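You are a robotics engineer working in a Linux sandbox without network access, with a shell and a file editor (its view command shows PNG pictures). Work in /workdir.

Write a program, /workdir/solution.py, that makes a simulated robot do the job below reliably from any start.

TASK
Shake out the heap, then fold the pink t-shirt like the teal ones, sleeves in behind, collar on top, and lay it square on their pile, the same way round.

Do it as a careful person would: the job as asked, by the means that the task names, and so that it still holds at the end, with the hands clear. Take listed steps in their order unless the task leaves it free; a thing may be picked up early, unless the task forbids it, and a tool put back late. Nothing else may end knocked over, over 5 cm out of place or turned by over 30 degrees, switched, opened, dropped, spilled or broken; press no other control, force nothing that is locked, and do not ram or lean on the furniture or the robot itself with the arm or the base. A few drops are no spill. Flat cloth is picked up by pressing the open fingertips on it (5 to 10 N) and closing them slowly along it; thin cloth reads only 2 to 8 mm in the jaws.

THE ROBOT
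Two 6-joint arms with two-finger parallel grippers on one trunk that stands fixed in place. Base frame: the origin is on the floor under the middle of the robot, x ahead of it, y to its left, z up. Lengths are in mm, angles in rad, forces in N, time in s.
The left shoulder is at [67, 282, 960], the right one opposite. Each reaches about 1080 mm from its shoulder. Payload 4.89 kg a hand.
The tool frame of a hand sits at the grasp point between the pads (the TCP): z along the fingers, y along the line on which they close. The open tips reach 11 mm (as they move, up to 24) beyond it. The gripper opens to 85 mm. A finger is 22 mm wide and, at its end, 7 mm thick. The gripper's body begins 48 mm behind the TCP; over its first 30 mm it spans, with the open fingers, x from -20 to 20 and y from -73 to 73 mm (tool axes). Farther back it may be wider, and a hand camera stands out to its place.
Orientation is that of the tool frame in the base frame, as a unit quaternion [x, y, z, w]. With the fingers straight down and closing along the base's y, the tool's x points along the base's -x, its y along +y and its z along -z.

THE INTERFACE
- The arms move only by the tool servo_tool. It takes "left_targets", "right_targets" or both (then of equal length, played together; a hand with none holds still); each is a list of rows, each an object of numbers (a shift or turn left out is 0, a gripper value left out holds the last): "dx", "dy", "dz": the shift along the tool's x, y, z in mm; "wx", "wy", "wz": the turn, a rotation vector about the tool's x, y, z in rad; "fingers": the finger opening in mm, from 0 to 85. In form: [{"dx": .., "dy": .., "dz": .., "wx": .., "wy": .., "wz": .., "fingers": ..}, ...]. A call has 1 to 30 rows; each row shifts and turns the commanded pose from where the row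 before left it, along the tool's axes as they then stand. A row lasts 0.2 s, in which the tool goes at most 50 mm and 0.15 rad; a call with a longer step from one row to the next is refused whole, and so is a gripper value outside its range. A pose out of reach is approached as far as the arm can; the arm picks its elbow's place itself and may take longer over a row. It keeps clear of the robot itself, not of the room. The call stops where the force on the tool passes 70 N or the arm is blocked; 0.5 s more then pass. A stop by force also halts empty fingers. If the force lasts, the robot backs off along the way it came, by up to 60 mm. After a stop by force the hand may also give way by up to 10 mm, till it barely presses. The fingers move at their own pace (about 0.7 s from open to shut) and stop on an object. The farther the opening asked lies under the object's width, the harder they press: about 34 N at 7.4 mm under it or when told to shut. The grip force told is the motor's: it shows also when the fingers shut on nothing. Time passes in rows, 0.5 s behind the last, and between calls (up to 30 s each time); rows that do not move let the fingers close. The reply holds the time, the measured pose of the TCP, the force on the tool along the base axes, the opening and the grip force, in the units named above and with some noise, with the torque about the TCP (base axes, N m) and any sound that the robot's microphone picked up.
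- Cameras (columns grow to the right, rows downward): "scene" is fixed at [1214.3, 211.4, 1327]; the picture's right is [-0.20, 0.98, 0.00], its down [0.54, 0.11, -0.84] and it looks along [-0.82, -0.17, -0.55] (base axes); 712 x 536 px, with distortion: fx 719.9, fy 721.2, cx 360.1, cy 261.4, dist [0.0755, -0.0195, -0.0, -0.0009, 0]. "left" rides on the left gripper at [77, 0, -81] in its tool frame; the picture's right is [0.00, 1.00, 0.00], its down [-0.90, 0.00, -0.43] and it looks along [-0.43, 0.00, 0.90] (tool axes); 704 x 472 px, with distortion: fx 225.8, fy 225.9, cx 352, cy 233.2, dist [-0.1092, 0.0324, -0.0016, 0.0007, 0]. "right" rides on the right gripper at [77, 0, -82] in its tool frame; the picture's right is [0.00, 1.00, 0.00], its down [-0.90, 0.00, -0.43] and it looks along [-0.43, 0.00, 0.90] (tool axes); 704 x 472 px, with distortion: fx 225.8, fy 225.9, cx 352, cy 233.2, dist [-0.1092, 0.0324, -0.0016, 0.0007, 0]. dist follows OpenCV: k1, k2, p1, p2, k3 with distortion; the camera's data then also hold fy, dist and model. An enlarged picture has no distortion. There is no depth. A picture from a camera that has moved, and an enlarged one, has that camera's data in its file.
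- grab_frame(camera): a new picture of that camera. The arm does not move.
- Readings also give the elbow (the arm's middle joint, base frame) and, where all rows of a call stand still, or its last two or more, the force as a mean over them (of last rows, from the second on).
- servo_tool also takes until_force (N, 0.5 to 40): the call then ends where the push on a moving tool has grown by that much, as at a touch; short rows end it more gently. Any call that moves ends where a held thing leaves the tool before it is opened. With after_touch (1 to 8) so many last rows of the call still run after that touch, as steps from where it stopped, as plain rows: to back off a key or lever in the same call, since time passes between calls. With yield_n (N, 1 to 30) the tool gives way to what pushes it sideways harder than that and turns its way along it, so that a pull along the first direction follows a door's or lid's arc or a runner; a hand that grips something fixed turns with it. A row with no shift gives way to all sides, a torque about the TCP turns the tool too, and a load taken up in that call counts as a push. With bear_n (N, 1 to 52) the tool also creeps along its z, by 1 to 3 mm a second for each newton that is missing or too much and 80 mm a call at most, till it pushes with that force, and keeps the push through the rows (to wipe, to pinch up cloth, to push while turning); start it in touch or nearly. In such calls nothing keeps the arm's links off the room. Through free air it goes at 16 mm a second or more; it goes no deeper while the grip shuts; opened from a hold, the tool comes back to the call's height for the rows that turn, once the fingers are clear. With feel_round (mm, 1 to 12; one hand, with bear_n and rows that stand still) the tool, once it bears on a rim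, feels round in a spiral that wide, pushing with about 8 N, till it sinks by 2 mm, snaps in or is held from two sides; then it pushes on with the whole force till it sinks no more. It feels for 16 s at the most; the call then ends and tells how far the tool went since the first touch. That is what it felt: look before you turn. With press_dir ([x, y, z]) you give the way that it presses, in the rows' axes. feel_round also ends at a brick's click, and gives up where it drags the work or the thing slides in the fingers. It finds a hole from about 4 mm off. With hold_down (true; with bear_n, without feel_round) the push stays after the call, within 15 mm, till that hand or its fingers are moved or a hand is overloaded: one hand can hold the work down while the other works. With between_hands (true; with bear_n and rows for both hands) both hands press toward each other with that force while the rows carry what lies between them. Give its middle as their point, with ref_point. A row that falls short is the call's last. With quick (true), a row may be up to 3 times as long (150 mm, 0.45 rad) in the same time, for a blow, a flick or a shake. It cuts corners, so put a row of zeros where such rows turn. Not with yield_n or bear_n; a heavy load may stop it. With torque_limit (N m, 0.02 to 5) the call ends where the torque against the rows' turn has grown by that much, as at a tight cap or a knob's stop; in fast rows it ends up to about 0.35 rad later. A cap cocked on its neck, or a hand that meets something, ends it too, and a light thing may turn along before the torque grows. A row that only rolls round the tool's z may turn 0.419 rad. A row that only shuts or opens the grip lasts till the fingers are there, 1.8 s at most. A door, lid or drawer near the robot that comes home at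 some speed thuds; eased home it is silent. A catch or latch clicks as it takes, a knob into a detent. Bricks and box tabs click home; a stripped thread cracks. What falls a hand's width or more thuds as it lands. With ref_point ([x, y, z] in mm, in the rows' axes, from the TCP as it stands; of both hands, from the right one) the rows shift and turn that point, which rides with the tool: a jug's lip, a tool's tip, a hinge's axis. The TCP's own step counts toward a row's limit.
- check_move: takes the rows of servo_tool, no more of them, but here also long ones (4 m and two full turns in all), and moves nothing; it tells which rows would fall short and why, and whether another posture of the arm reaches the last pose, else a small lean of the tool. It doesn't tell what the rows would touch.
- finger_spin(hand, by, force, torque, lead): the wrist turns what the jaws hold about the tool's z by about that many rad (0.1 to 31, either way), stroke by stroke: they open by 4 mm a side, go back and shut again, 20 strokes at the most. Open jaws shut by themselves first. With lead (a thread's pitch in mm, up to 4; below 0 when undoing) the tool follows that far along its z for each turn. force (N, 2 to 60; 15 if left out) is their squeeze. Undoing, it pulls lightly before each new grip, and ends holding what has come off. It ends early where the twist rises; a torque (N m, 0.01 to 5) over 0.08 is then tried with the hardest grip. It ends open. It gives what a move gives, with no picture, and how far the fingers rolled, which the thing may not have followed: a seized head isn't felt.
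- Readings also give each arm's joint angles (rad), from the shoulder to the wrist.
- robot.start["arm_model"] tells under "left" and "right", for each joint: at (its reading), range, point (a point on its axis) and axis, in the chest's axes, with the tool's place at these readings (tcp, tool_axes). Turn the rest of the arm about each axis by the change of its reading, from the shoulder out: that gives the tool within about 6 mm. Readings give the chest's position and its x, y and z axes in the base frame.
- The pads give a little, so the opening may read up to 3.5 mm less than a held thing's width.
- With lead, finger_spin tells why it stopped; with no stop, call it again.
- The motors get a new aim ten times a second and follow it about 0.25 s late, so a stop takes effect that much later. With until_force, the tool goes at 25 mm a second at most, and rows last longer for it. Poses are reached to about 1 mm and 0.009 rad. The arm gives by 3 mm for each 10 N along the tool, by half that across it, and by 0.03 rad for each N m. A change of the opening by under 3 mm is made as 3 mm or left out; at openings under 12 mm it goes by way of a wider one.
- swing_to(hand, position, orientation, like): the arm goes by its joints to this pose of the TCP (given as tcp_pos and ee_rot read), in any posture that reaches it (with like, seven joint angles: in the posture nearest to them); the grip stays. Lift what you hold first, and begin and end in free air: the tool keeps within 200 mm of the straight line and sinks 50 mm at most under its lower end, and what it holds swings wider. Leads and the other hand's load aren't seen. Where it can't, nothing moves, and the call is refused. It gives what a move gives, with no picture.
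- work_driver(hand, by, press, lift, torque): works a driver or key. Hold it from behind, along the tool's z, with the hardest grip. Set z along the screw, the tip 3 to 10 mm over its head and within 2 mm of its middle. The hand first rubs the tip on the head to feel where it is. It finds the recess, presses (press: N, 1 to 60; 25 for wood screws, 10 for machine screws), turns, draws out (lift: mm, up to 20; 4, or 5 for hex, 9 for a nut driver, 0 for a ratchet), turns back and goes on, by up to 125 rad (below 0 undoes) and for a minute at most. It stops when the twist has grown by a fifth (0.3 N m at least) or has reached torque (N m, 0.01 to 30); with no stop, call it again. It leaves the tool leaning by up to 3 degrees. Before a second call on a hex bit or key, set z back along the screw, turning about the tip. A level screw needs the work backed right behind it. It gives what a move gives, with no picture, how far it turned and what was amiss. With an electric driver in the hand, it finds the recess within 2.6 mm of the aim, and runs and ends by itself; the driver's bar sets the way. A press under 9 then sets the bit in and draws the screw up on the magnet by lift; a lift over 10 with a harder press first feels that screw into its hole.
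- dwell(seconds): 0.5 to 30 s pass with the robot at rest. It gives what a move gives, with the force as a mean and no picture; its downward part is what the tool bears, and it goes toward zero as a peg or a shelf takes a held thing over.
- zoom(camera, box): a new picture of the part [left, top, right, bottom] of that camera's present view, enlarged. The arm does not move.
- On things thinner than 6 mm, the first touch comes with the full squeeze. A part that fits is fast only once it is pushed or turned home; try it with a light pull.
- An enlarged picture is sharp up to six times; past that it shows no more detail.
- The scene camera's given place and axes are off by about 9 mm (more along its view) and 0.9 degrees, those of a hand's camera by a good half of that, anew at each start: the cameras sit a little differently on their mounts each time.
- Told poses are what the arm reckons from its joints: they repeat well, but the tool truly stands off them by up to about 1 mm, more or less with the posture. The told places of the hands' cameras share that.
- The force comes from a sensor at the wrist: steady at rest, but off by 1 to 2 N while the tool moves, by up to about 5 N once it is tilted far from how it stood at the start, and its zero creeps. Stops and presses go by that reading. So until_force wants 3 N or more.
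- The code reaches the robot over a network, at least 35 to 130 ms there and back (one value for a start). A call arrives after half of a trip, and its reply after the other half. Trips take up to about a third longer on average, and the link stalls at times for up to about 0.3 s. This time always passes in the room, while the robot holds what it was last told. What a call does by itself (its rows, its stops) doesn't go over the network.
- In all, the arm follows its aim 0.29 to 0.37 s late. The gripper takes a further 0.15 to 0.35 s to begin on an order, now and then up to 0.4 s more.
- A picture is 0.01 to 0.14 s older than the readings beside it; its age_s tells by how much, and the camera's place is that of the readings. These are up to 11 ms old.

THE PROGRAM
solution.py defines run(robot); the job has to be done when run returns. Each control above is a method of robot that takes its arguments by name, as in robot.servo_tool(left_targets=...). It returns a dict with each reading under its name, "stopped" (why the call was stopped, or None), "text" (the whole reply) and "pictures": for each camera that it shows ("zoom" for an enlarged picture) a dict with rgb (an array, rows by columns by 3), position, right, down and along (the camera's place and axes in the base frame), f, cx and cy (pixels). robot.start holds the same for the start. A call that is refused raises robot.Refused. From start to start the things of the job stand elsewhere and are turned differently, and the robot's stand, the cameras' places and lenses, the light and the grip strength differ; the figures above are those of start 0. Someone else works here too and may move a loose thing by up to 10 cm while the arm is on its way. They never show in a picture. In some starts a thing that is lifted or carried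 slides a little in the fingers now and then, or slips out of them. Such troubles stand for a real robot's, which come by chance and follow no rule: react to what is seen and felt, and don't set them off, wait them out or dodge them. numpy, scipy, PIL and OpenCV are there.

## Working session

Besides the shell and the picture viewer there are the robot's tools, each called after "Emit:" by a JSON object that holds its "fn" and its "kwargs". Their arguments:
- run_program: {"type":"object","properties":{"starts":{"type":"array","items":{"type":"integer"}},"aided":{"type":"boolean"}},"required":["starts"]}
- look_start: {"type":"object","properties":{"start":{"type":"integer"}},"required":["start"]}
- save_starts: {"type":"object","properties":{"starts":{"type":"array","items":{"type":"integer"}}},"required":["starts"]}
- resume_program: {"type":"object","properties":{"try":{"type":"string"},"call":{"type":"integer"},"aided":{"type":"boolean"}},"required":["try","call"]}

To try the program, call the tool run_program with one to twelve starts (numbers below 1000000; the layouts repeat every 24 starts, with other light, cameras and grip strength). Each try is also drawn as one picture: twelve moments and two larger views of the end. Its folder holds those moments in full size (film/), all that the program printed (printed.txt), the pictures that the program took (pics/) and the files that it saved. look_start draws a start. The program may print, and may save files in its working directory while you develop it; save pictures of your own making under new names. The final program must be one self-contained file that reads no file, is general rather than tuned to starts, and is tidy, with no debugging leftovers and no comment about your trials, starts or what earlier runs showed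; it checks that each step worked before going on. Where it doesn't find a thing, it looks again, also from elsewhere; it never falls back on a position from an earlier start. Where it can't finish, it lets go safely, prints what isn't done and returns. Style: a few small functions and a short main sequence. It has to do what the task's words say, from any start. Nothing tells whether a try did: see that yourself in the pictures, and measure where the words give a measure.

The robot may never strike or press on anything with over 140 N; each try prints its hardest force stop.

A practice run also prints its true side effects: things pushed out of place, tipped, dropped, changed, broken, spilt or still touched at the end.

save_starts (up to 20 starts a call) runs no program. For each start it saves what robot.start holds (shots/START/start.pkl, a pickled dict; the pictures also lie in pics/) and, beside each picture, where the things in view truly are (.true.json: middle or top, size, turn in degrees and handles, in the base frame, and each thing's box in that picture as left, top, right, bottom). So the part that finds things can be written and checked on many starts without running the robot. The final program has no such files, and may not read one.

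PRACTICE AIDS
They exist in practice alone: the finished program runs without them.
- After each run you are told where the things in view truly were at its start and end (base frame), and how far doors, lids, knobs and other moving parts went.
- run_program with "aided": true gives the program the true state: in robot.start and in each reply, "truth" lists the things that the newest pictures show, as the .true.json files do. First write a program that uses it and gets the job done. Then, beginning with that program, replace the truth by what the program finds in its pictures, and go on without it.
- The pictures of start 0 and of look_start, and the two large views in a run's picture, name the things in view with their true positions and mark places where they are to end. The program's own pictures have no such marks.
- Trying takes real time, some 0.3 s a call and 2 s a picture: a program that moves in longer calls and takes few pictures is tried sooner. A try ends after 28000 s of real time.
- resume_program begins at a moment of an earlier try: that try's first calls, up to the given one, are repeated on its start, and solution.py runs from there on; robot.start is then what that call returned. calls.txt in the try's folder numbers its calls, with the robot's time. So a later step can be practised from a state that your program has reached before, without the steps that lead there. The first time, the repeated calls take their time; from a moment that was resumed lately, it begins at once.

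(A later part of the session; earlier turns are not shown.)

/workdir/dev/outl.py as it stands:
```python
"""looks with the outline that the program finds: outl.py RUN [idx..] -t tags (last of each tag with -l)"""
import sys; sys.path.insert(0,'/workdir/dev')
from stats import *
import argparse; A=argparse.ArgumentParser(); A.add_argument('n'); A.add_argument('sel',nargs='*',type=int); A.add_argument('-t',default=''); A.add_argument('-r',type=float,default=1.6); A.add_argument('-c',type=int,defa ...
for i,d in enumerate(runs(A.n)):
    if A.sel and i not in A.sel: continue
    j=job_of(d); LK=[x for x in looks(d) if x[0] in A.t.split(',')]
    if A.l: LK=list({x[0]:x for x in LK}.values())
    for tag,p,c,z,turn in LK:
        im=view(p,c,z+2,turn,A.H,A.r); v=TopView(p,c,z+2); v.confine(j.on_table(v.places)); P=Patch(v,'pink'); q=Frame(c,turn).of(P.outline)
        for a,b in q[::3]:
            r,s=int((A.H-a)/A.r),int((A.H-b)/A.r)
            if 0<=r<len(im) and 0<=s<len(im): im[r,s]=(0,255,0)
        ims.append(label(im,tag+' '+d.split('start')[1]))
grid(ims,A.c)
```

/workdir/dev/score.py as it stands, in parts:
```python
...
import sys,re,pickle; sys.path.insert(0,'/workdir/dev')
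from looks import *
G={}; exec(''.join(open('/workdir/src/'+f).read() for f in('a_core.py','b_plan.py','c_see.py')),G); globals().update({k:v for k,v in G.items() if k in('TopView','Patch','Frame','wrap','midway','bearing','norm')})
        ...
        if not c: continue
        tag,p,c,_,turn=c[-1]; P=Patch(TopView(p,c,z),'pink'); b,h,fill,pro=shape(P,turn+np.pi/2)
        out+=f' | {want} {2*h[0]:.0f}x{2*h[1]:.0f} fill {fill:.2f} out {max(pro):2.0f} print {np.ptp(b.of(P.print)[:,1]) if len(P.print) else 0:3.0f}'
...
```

Emit:
{"fn": "run_program", "kwargs": {"starts": [984,985,986,987,992,995,1002,1006,1011,1019,1026,1030]}}

```text
start 984: the program ran to its end; ended at 200 s after 133 calls; force stops 0; side effects: none; picture: runs/016_start984/film.png
truly, at the start (base frame, mm): pink t-shirt middle [718.0, 7.0, 773.0], its own corners (two of the hem, then the upper outer ends) [[632.0, 49.0, 746.0], [686.0, -21.0, 742.0], [733.0, -98.0, 742.0], [748.0, 104.0, 741.0]], the middle of its top edge [809.0, -23.0, 755.0], 23% lying open; folded teal t-shirt middle [474.0, 314.0, 779.0], turned -138.0 degrees; folded teal t-shirt middle [474.0, 306.0, 759.0], turned -140.0 degrees; laundry board middle [475.0, 306.0, 744.0], turned -139.0 degrees
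truly, at the end (base frame, mm): pink t-shirt middle [461.0, 316.0, 803.0], its own corners (two of the hem, then the upper outer ends) [[520.0, 262.0, 798.0], [492.0, 226.0, 799.0], [487.0, 321.0, 794.0], [487.0, 394.0, 807.0]], the middle of its top edge [519.0, 244.0, 797.0], 26% lying open; folded teal t-shirt middle [474.0, 314.0, 779.0], turned -138.0 degrees; folded teal t-shirt middle [474.0, 306.0, 759.0], turned -140.0 degrees; laundry board middle [475.0, 306.0, 744.0], turned -139.0 degrees

start 985: the program ran to its end; ended at 169 s after 105 calls; force stops 0; side effects: none; picture: runs/016_start985/film.png
truly, at the start (base frame, mm): pink t-shirt middle [800.0, 71.0, 773.0], its own corners (two of the hem, then the upper outer ends) [[765.0, 161.0, 746.0], [758.0, 72.0, 742.0], [739.0, -16.0, 742.0], [888.0, 122.0, 741.0]], the middle of its top edge [846.0, -13.0, 755.0], 23% lying open
truly, at the end (base frame, mm): pink t-shirt middle [800.0, 471.0, 803.0], its own corners (two of the hem, then the upper outer ends) [[829.0, 363.0, 801.0], [763.0, 361.0, 798.0], [735.0, 456.0, 800.0], [859.0, 514.0, 806.0]], the middle of its top edge [810.0, 392.0, 796.0], 28% lying open; folded teal t-shirt middle [804.0, 475.0, 779.0], turned 178.0 degrees; folded teal t-shirt middle [798.0, 455.0, 759.0], turned 176.0 degrees; laundry board middle [799.0, 455.0, 744.0], turned 177.0 degrees

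start 986: the program ran to its end; ended at 171 s after 109 calls; force stops 0; side effects: none; picture: runs/016_start986/film.png
truly, at the start (base frame, mm): pink t-shirt middle [687.0, -232.0, 773.0], its own corners (two of the hem, then the upper outer ends) [[668.0, -138.0, 746.0], [645.0, -224.0, 742.0], [612.0, -307.0, 742.0], [782.0, -198.0, 741.0]], the middle of its top edge [717.0, -323.0, 755.0], 23% lying open; folded teal t-shirt middle [697.0, 137.0, 779.0], turned 174.0 degrees; folded teal t-shirt middle [691.0, 132.0, 759.0], turned 171.0 degrees; laundry board middle [693.0, 131.0, 744.0], turned 173.0 degrees
truly, at the end (base frame, mm): pink t-shirt middle [698.0, 142.0, 802.0], its own corners (two of the hem, then the upper outer ends) [[712.0, 52.0, 801.0], [649.0, 50.0, 804.0], [708.0, 158.0, 794.0], [748.0, 146.0, 799.0]], the middle of its top edge [690.0, 58.0, 795.0], 28% lying open; folded teal t-shirt middle [697.0, 137.0, 779.0], turned 174.0 degrees; folded teal t-shirt middle [691.0, 132.0, 759.0], turned 171.0 degrees; laundry board middle [693.0, 131.0, 744.0], turned 173.0 degrees

start 987: the program ran to its end; ended at 234 s after 160 calls; force stops 0; side effects: none; picture: runs/016_start987/film.png
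truly, at the start (base frame, mm): pink t-shirt middle [614.0, 495.0, 773.0], its own corners (two of the hem, then the upper outer ends) [[522.0, 520.0, 746.0], [588.0, 461.0, 742.0], [648.0, 394.0, 742.0], [626.0, 595.0, 741.0]], the middle of its top edge [709.0, 482.0, 755.0], 23% lying open; folded teal t-shirt middle [300.0, 770.0, 779.0], turned -132.0 degrees; folded teal t-shirt middle [301.0, 762.0, 759.0], turned -135.0 degrees; laundry board middle [302.0, 763.0, 744.0], turned -133.0 degrees
truly, at the end (base frame, mm): pink t-shirt middle [292.0, 773.0, 804.0], its own corners (two of the hem, then the upper outer ends) [[369.0, 727.0, 798.0], [344.0, 706.0, 803.0], [268.0, 758.0, 796.0], [310.0, 898.0, 814.0]], the middle of its top edge [367.0, 719.0, 798.0], 30% lying open; folded teal t-shirt middle [300.0, 771.0, 779.0], turned -132.0 degrees; folded teal t-shirt middle [301.0, 762.0, 759.0], turned -135.0 degrees; laundry board middle [302.0, 763.0, 744.0], turned -133.0 degrees
Not done: the shirt does not lie square on the pile

start 992: the program ran to its end; ended at 192 s after 122 calls; force stops 0; side effects: none; picture: runs/016_start992/film.png
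truly, at the start (base frame, mm): pink t-shirt middle [669.0, 421.0, 773.0], its own corners (two of the hem, then the upper outer ends) [[604.0, 491.0, 746.0], [629.0, 406.0, 742.0], [645.0, 318.0, 742.0], [732.0, 501.0, 741.0]], the middle of its top edge [743.0, 360.0, 755.0], 23% lying open; folded teal t-shirt middle [328.0, 662.0, 779.0], turned -123.0 degrees; folded teal t-shirt middle [330.0, 654.0, 759.0], turned -126.0 degrees; laundry board middle [331.0, 654.0, 744.0], turned -124.0 degrees
truly, at the end (base frame, mm): pink t-shirt middle [318.0, 663.0, 803.0], its own corners (two of the hem, then the upper outer ends) [[401.0, 624.0, 801.0], [332.0, 549.0, 806.0], [262.0, 670.0, 804.0], [324.0, 726.0, 813.0]], the middle of its top edge [373.0, 601.0, 801.0], 29% lying open; folded teal t-shirt middle [324.0, 664.0, 779.0], turned -123.0 degrees; folded teal t-shirt middle [330.0, 654.0, 759.0], turned -126.0 degrees; laundry board middle [331.0, 654.0, 744.0], turned -124.0 degrees

start 995: the program ran to its end; ended at 283 s after 187 calls; force stops 0; side effects: none; picture: runs/016_start995/film.png
truly, at the start (base frame, mm): pink t-shirt middle [454.0, 320.0, 773.0], its own corners (two of the hem, then the upper outer ends) [[426.0, 411.0, 746.0], [412.0, 324.0, 742.0], [387.0, 237.0, 742.0], [545.0, 364.0, 741.0]], the middle of its top edge [494.0, 232.0, 755.0], 23% lying open; folded teal t-shirt middle [450.0, 705.0, 779.0], turned -177.0 degrees; folded teal t-shirt middle [445.0, 698.0, 759.0], turned 180.0 degrees; laundry board middle [446.0, 698.0, 744.0], turned -179.0 degrees
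truly, at the end (base frame, mm): pink t-shirt middle [446.0, 714.0, 805.0], its own corners (two of the hem, then the upper outer ends) [[453.0, 626.0, 799.0], [381.0, 630.0, 807.0], [419.0, 703.0, 798.0], [501.0, 758.0, 827.0]], the middle of its top edge [455.0, 627.0, 803.0], 26% lying open; folded teal t-shirt middle [450.0, 705.0, 779.0], turned -177.0 degrees; folded teal t-shirt middle [445.0, 699.0, 759.0], turned 180.0 degrees; laundry board middle [446.0, 698.0, 744.0], turned -179.0 degrees

start 1002: the program ran to its end; ended at 195 s after 130 calls; force stops 0; side effects: none; picture: runs/016_start1002/film.png
truly, at the start (base frame, mm): pink t-shirt middle [843.0, 125.0, 773.0], its own corners (two of the hem, then the upper outer ends) [[809.0, 214.0, 746.0], [801.0, 126.0, 742.0], [782.0, 38.0, 742.0], [931.0, 174.0, 741.0]], the middle of its top edge [888.0, 40.0, 755.0], 22% lying open; folded teal t-shirt middle [809.0, 571.0, 779.0], turned 177.0 degrees; folded teal t-shirt middle [803.0, 565.0, 759.0], turned 174.0 degrees; laundry board middle [804.0, 565.0, 744.0], turned 176.0 degrees
truly, at the end (base frame, mm): pink t-shirt middle [803.0, 577.0, 804.0], its own corners (two of the hem, then the upper outer ends) [[857.0, 481.0, 802.0], [736.0, 491.0, 803.0], [785.0, 546.0, 794.0], [850.0, 613.0, 804.0]], the middle of its top edge [824.0, 496.0, 799.0], 29% lying open; folded teal t-shirt middle [809.0, 571.0, 779.0], turned 177.0 degrees; folded teal t-shirt middle [803.0, 565.0, 759.0], turned 174.0 degrees; laundry board middle [804.0, 565.0, 744.0], turned 176.0 degrees

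start 1006: the program ran to its end; ended at 192 s after 121 calls; force stops 0; side effects: none; picture: runs/016_start1006/film.png
truly, at the start (base frame, mm): pink t-shirt middle [607.0, 192.0, 773.0], its own corners (two of the hem, then the upper outer ends) [[600.0, 287.0, 746.0], [567.0, 204.0, 742.0], [525.0, 125.0, 742.0], [706.0, 216.0, 741.0]], the middle of its top edge [628.0, 98.0, 755.0], 23% lying open; folded teal t-shirt middle [658.0, 634.0, 779.0], turned 171.0 degrees; folded teal t-shirt middle [651.0, 629.0, 759.0], turned 169.0 degrees; laundry board middle [653.0, 628.0, 744.0], turned 170.0 degrees
truly, at the end (base frame, mm): pink t-shirt middle [656.0, 640.0, 803.0], its own corners (two of the hem, then the upper outer ends) [[661.0, 548.0, 799.0], [569.0, 542.0, 792.0], [625.0, 675.0, 795.0], [712.0, 682.0, 799.0]], the middle of its top edge [638.0, 558.0, 799.0], 30% lying open; folded teal t-shirt middle [658.0, 634.0, 779.0], turned 171.0 degrees; folded teal t-shirt middle [651.0, 629.0, 759.0], turned 169.0 degrees; laundry board middle [653.0, 628.0, 744.0], turned 170.0 degrees

start 1011: the program ran to its end; ended at 213 s after 142 calls; force stops 0; side effects: none; picture: runs/016_start1011/film.png
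truly, at the start (base frame, mm): pink t-shirt middle [614.0, 495.0, 773.0], its own corners (two of the hem, then the upper outer ends) [[522.0, 520.0, 746.0], [588.0, 461.0, 742.0], [648.0, 394.0, 742.0], [626.0, 595.0, 741.0]], the middle of its top edge [709.0, 482.0, 755.0], 23% lying open; folded teal t-shirt middle [300.0, 770.0, 779.0], turned -132.0 degrees; folded teal t-shirt middle [301.0, 762.0, 759.0], turned -135.0 degrees; laundry board middle [302.0, 763.0, 744.0], turned -133.0 degrees
truly, at the end (base frame, mm): pink t-shirt middle [293.0, 773.0, 802.0], its own corners (two of the hem, then the upper outer ends) [[388.0, 735.0, 799.0], [316.0, 644.0, 791.0], [247.0, 763.0, 795.0], [285.0, 819.0, 796.0]], the middle of its top edge [359.0, 709.0, 796.0], 31% lying open; folded teal t-shirt middle [301.0, 771.0, 779.0], turned -132.0 degrees; folded teal t-shirt middle [302.0, 763.0, 759.0], turned -135.0 degrees; laundry board middle [302.0, 763.0, 744.0], turned -133.0 degrees

start 1019: the program ran to its end; ended at 209 s after 138 calls; force stops 0; side effects: none; picture: runs/016_start1019/film.png
truly, at the start (base frame, mm): pink t-shirt middle [454.0, 320.0, 773.0], its own corners (two of the hem, then the upper outer ends) [[426.0, 411.0, 746.0], [412.0, 324.0, 742.0], [387.0, 237.0, 742.0], [545.0, 364.0, 741.0]], the middle of its top edge [494.0, 232.0, 755.0], 23% lying open; folded teal t-shirt middle [450.0, 705.0, 779.0], turned -177.0 degrees; folded teal t-shirt middle [445.0, 698.0, 759.0], turned 180.0 degrees; laundry board middle [446.0, 698.0, 744.0], turned -179.0 degrees
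truly, at the end (base frame, mm): pink t-shirt middle [446.0, 713.0, 804.0], its own corners (two of the hem, then the upper outer ends) [[499.0, 653.0, 810.0], [421.0, 614.0, 796.0], [395.0, 682.0, 799.0], [475.0, 752.0, 810.0]], the middle of its top edge [455.0, 623.0, 812.0], 27% lying open; folded teal t-shirt middle [452.0, 735.0, 779.0], turned -179.0 degrees; folded teal t-shirt middle [446.0, 699.0, 759.0], turned 180.0 degrees; laundry board middle [446.0, 698.0, 744.0], turned -179.0 degrees

start 1026: the program ran to its end; ended at 267 s after 184 calls; force stops 0; side effects: none; picture: runs/016_start1026/film.png
truly, at the start (base frame, mm): pink t-shirt middle [843.0, 124.0, 773.0], its own corners (two of the hem, then the upper outer ends) [[809.0, 214.0, 746.0], [801.0, 125.0, 742.0], [782.0, 37.0, 742.0], [931.0, 174.0, 741.0]], the middle of its top edge [888.0, 40.0, 755.0], 22% lying open
truly, at the end (base frame, mm): pink t-shirt middle [800.0, 587.0, 801.0], its own corners (two of the hem, then the upper outer ends) [[873.0, 453.0, 795.0], [683.0, 499.0, 758.0], [756.0, 512.0, 801.0], [831.0, 638.0, 798.0]], the middle of its top edge [861.0, 533.0, 814.0], 33% lying open; folded teal t-shirt middle [809.0, 571.0, 779.0], turned 177.0 degrees; folded teal t-shirt middle [803.0, 565.0, 759.0], turned 174.0 degrees; laundry board middle [804.0, 565.0, 744.0], turned 176.0 degrees
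Not done: the shirt does not lie square on the pile

start 1030: the program ran to its end; ended at 194 s after 122 calls; force stops 0; side effects: none; picture: runs/016_start1030/film.png
truly, at the start (base frame, mm): pink t-shirt middle [607.0, 192.0, 773.0], its own corners (two of the hem, then the upper outer ends) [[600.0, 287.0, 746.0], [567.0, 204.0, 742.0], [525.0, 125.0, 742.0], [706.0, 216.0, 741.0]], the middle of its top edge [628.0, 98.0, 755.0], 23% lying open; folded teal t-shirt middle [658.0, 634.0, 779.0], turned 171.0 degrees
truly, at the end (base frame, mm): pink t-shirt middle [654.0, 643.0, 803.0], its own corners (two of the hem, then the upper outer ends) [[684.0, 536.0, 799.0], [585.0, 557.0, 801.0], [591.0, 646.0, 798.0], [683.0, 693.0, 803.0]], the middle of its top edge [645.0, 554.0, 795.0], 29% lying open; folded teal t-shirt middle [658.0, 634.0, 779.0], turned 171.0 degrees; folded teal t-shirt middle [651.0, 629.0, 759.0], turned 169.0 degrees; laundry board middle [653.0, 628.0, 744.0], turned 170.0 degrees
```

```bash
cd /workdir; sed -i "s/P=Patch(TopView(p,c,z),'pink')/v=TopView(p,c,z); v.confine(job_of(d).on_table(v.places)); P=Patch(v,'pink')/; s/^from looks import \*/from stats import */" dev/score.py; python3 dev/score.py 016; python3 dev/looks.py 016 -t half,placed -r 1.0 -H 135 -c 6; grep -c TROUBLE runs/016*/log.txt
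```

```text
984 L0  | half 183x186 fill 0.89 out  9 print 113 | placed 189x178 fill 0.92 out  7 print 119 turn -3.2 edges collar  -8 fold  -3 far  -6 near   9 
985 L1  | half 191x176 fill 0.94 out  4 print 122 | placed 199x173 fill 0.92 out  4 print 104 turn  2.0 edges collar   1 fold   0 far  -8 near   0 
986 L2  | half 186x190 fill 0.90 out  8 print 116 | placed 191x188 fill 0.91 out  5 print 124 turn  1.0 edges collar   0 fold  -8 far   5 near   3 arch=0.7
987 L3  | half 196x220 fill 0.85 out  8 print 121 | placed 196x218 fill 0.85 out 10 print 105 turn  1.1 edges collar   3 fold  -4 far  23 near  15 
992 L8  | half 185x204 fill 0.81 out 17 print 111 | placed 199x199 fill 0.90 out  7 print 107 turn -2.4 edges collar   8 fold  -7 far  12 near   9 arch=0.7
995 L11 | half 192x182 fill 0.89 out  6 print 110 | placed 190x175 fill 0.93 out  3 print  99 turn -5.4 edges collar   1 fold  -4 far  -5 near   5 
1002 L18 | half 186x204 fill 0.87 out  6 print 114 | placed 190x202 fill 0.90 out  2 print  96 turn -1.0 edges collar  -1 fold  -9 far   9 near  15 
1006 L22 | half 192x190 fill 0.93 out  3 print 117 | placed 197x202 fill 0.89 out  8 print 105 turn -0.4 edges collar   6 fold  -8 far   4 near  18 arch=0.7
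1011 L3  | half 188x218 fill 0.92 out  1 print 118 | placed 193x208 fill 0.92 out  2 print 112 turn -2.0 edges collar   2 fold  -9 far  14 near  17 arch=0.7 waist=(140, 170) middle_first=1
1019 L11 | half 200x197 fill 0.89 out  7 print 124 | placed 191x188 fill 0.91 out  4 print 110 turn -1.3 edges collar  -7 fold  -0 far   7 near   2 waist=(140, 170) middle_first=1
1026 L18 | half 214x218 fill 0.73 out 29 print  77 | placed 220x221 fill 0.83 out  8 print  82 turn -4.4 edges collar  14 fold   9 far   8 near  34 arch=0.7 waist=(140, 170) middle_first=1
1030 L22 | half 196x200 fill 0.89 out  8 print 115 | placed 190x195 fill 0.93 out  8 print 108 turn -1.9 edges collar  -3 fold  -5 far   5 near  13 waist=(140, 170) middle_first=1
runs/016_start1002/log.txt:0
runs/016_start1006/log.txt:0
runs/016_start1011/log.txt:0
runs/016_start1019/log.txt:0
runs/016_start1026/log.txt:1
runs/016_start1030/log.txt:0
runs/016_start984/log.txt:0
runs/016_start985/log.txt:0
runs/016_start986/log.txt:0
runs/016_start987/log.txt:2
runs/016_start992/log.txt:0
runs/016_start995/log.txt:0
```

View /tmp/m.png

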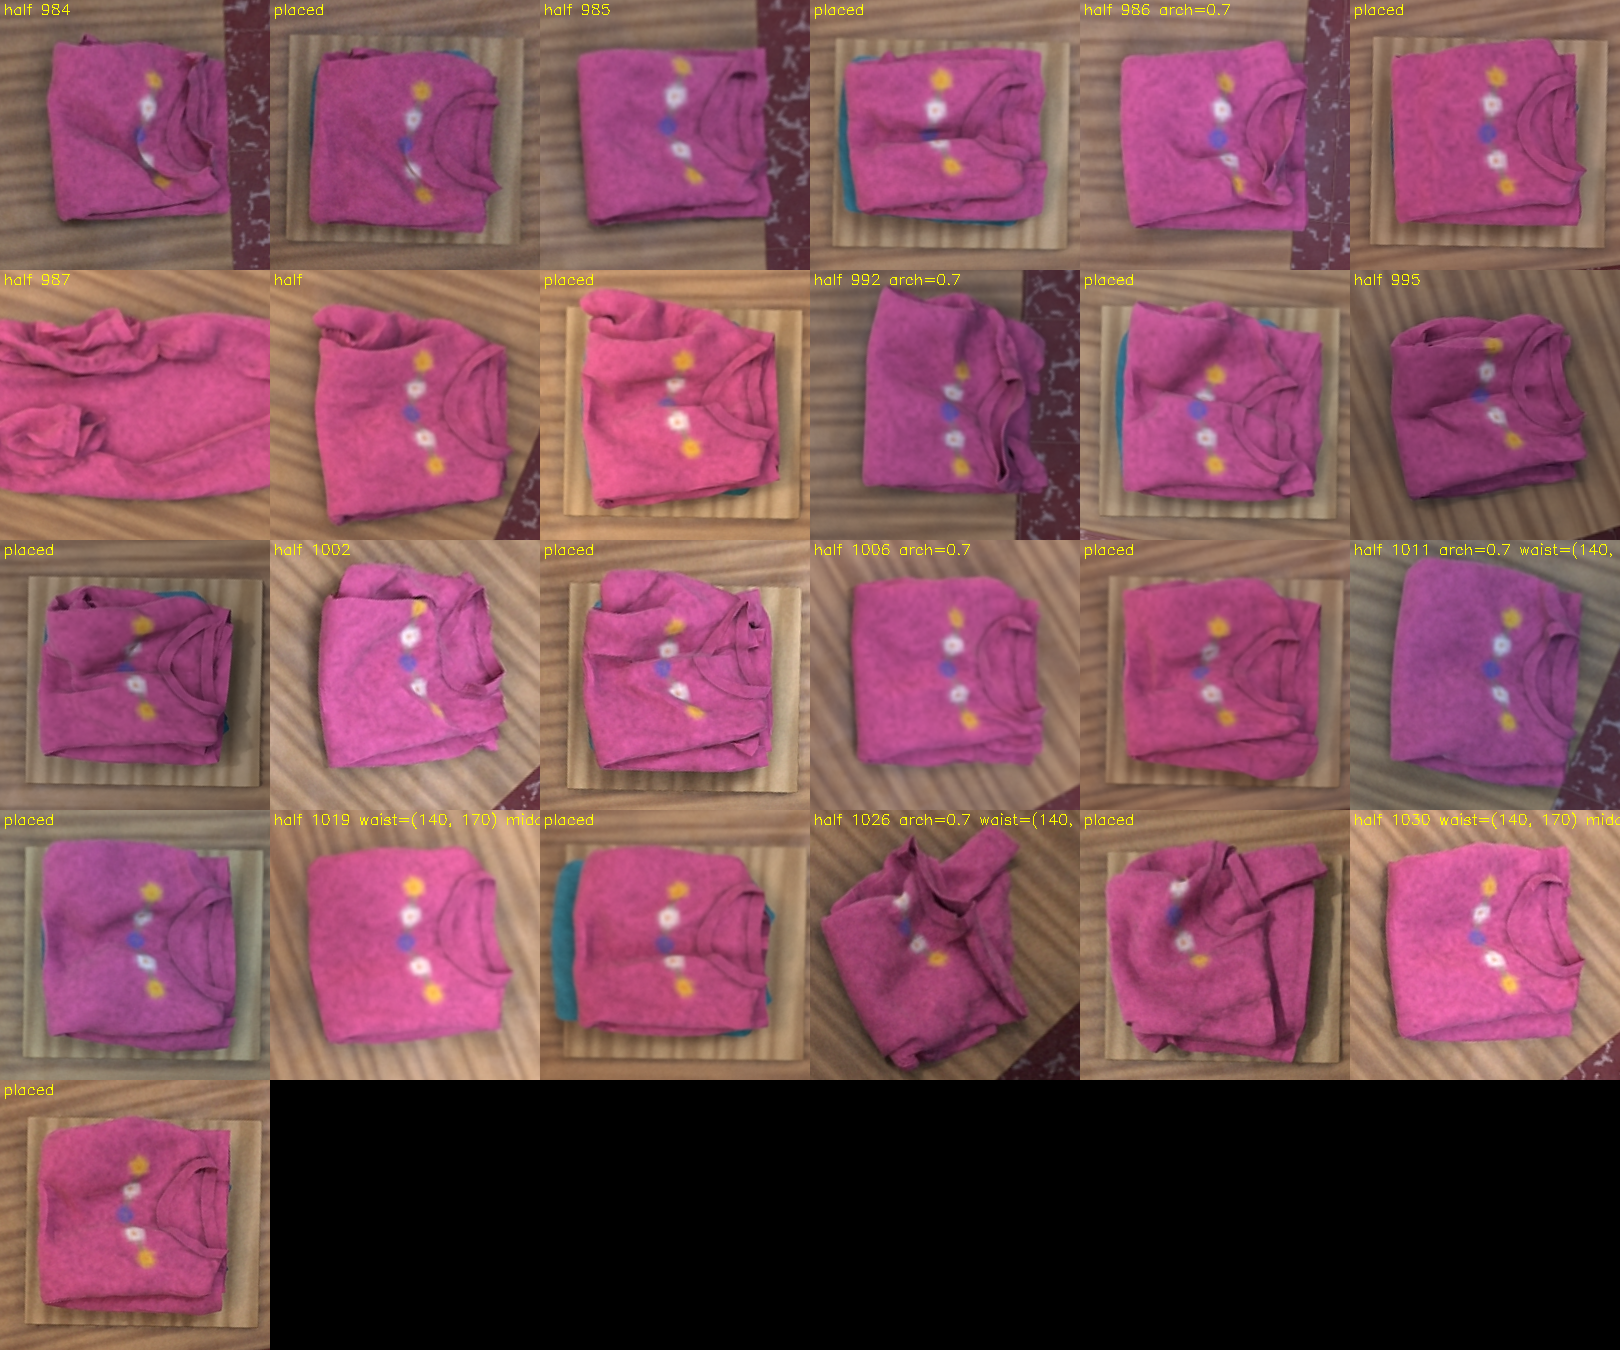

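```bash
cd /workdir; ls -d runs/016*; python3 dev/overlay.py 016 0 1 2 3 5 -t flat,strip -c 7 -r 1.7 -H 225; cp /tmp/m.png /tmp/m1.png; python3 dev/overlay.py 016 6 9 10 11 -t flat,strip -c 7 -r 1.7 -H 225
```

```text
runs/016_start1002
runs/016_start1006
runs/016_start1011
runs/016_start1019
runs/016_start1026
runs/016_start1030
runs/016_start984
runs/016_start985
runs/016_start986
runs/016_start987
runs/016_start992
runs/016_start995
```

View /tmp/m1.png

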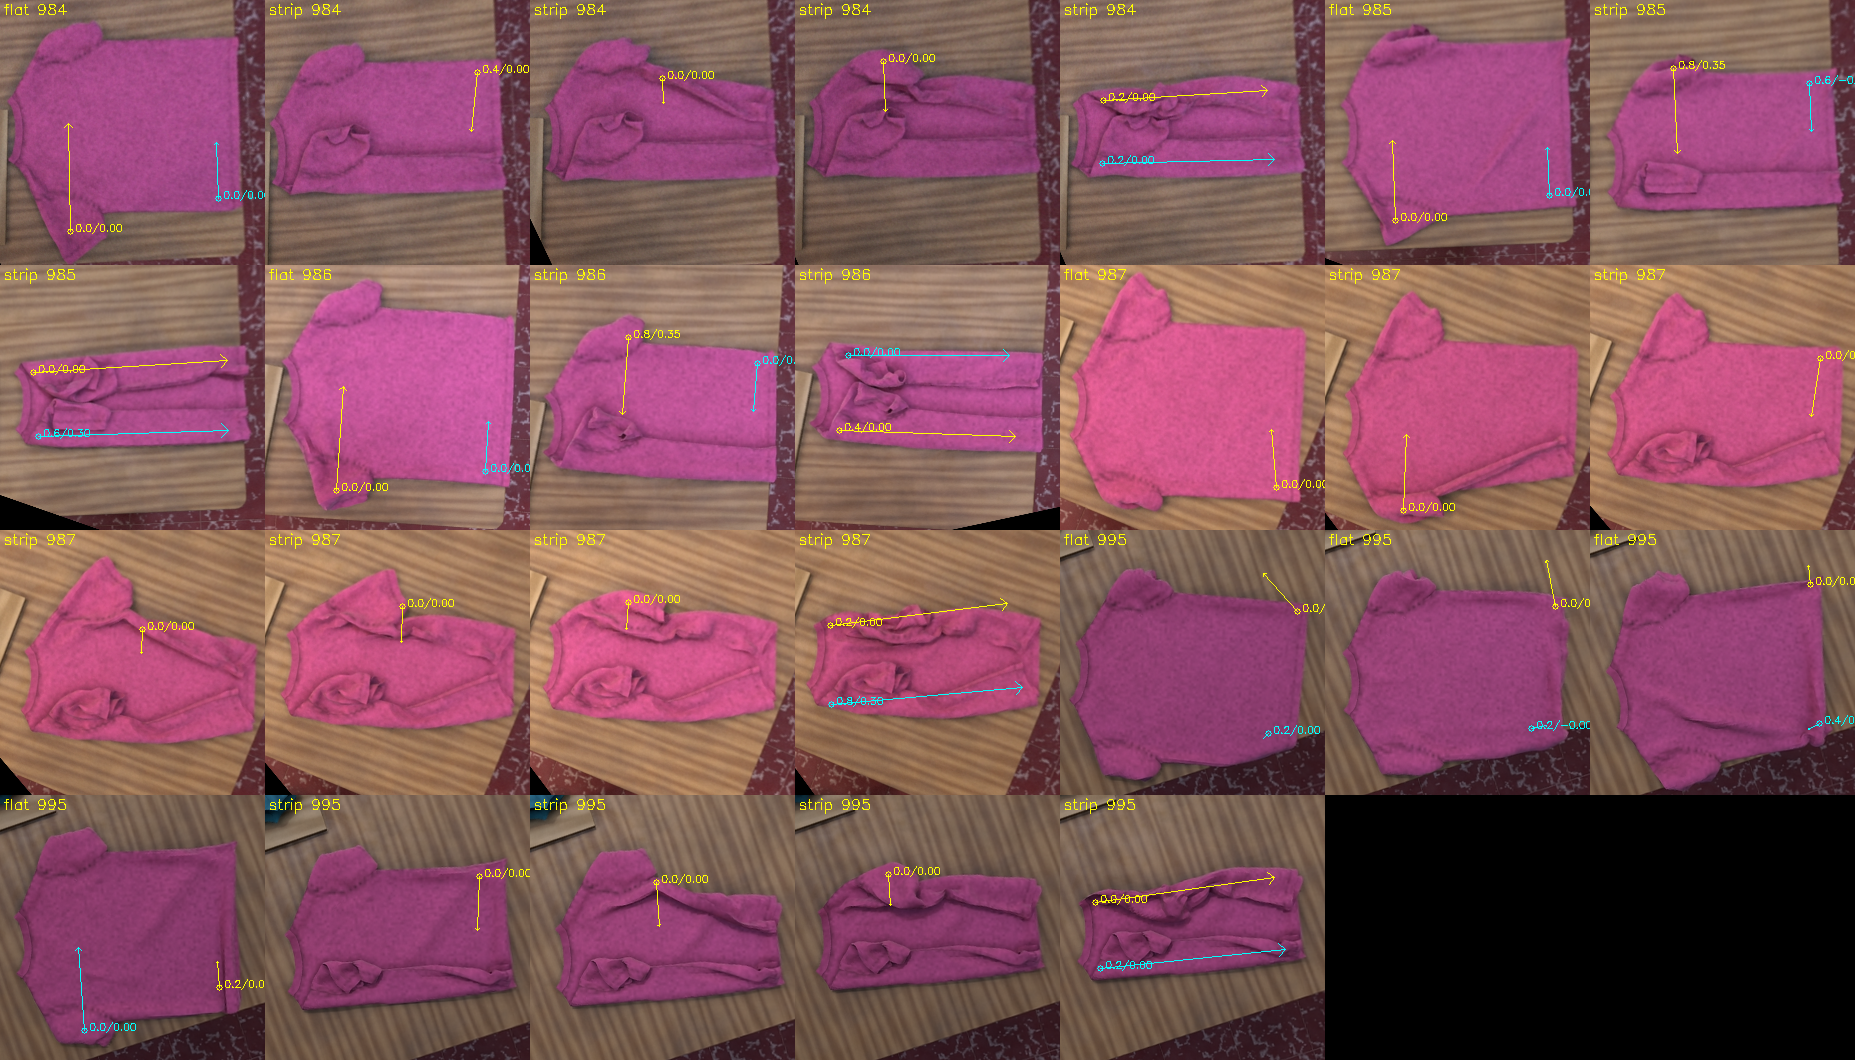

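View /tmp/m.png

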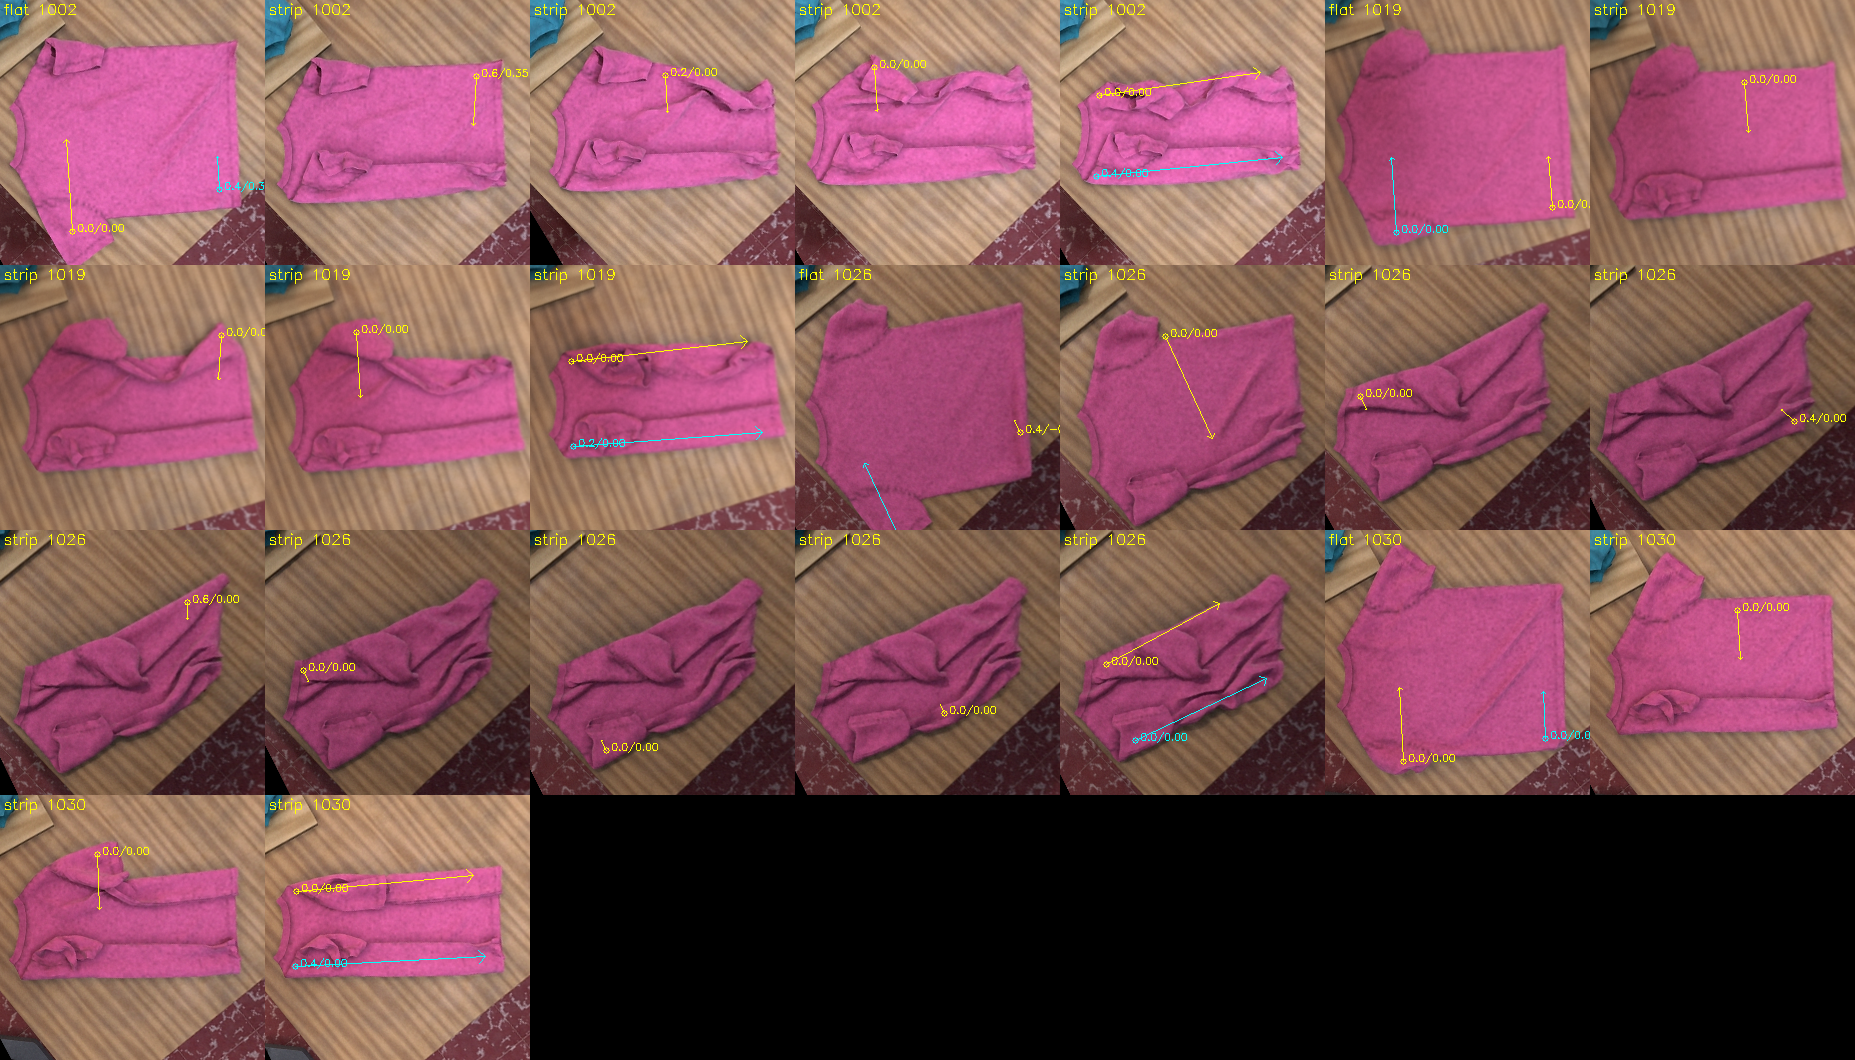

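```bash
cd /workdir; for s in 995 1026; do grep -h "STEP\|TROUBLE\|measure\|MOVE\|DISTURBED\|LANE\|FIRST\|span\|RIM" runs/016_start$s/log.txt | head -20 | cut -c1-400; done; python3 dev/outl.py 016 5 10 8 -t laid,flat -c 5 -r 1.45 -H 260
```

```text
RIM [[977, 695], [947, 848], [938, 875], [929, 896], [908, 938], [902, 944], [893, 947], [755, 947], [422, 944], [374, 941], [359, 938], [350, 935], [344, 932], [327, 921], [318, 912], [308, 899], [302, 890], [299, 884], [296, 875], [293, 863], [288, 837], [288, 654], [291, 168], [294, 162], [303, 153], [312, 150], [441, 150], [900, 153], [927, 156], [936, 159], [942, 165], [945, 174], [954, 210],
LANE [804 299] 163 rel 70
STEP shake_out
FIRST [794 298] rel 70
MOVE cost 0.5 [('r', [396, 257], [473, 177], 'lean0.2', 'twist0.00'), ('l', [530, 363], [600, 582], 'lean0.0', 'twist0.00')]
span 417
measure [746 291] 160.1 L 269 W 295 all 454 open 
STEP spread
MOVE cost 0.3 [('r', [689, 184], [741, 172], 'lean0.2', 'twist0.00'), ('l', [760, 423], [825, 439], 'lean0.0', 'twist0.00')]
span 284
measure [829 239] 159.1 L 392 W 291 all 361 open flat
STEP spread
MOVE cost 0.4 [('r', [751, 178], [741, 172], 'lean0.2', 'twist0.00'), ('l', [860, 361], [825, 439], 'lean0.0', 'twist0.00')]
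span 255
measure [800 254] 165.6 L 379 W 288 all 350 open flat
STEP spread
MOVE cost 0.3 [('r', [716, 173], [741, 172], 'lean0.2', 'twist-0.00'), ('l', [816, 360], [825, 439], 'lean0.0', 'twist0.00')]
span 247
measure [803 289] 176.6 L 371 W 291 all 367 open flat
STEP spread
RIM [[1311, 207], [1299, 315], [1264, 619], [1261, 640], [1255, 670], [1246, 706], [1228, 760], [1219, 781], [1213, 793], [1207, 799], [1198, 802], [1120, 802], [895, 799], [730, 796], [712, 793], [703, 790], [685, 781], [676, 775], [661, 760], [655, 751], [646, 736], [643, 724], [640, 709], [639, 402], [639, 21], [642, 12], [648, 6], [651, 3], [660, 0], [1167, 0], [1269, 3], [1278, 6], [1284, 12]
LANE [990  90] 137 rel 50
STEP shake_out
FIRST [962 141] rel 80
MOVE cost 3.1 [('r', [791, 56], [652, -4], 'lean0.4', 'twist0.00'), ('l', [923, 169], [746, 408], 'lean0.2', 'twist0.00')]
span 423
measure [917 118] 161.6 L 277 W 297 all 439 open 
STEP spread
MOVE cost 3.4 [('r', [816, 17], [878, 2], 'lean0.2', 'twist0.00'), ('l', [928, 248], [1069, 208], 'lean0.4', 'twist-0.35')]
span 272
measure [1009  110] 162.1 L 384 W 323 all 421 open flat
STEP fold_sides
MOVE cost 2.6 [('l', [938, 48], [945, 71], 'lean0.4', 'twist-0.35'), ('r', [665, 57], [708, 191], 'lean0.2', 'twist-0.00')]
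measure [1000   94] 137.1 L 381 W 280 all 367 open flat
MOVE cost 0.0 [('l', [903, 328], [845, 146], 'lean0.0', 'twist0.00')]
measure [1008  107] 165.6 L 381 W 193 all 222  
MOVE cost 0.0 [('l', [745, 280], [737, 256], 'lean0.0', 'twist0.00')]
measure [1008  108] 165.6 L 381 W 193 all 214  
MOVE cost 0.6 [('l', [927, 52], [924, 82], 'lean0.4', 'twist0.00')]
measure [1036  128] 171.1 L 400 W 173 all 210  
```

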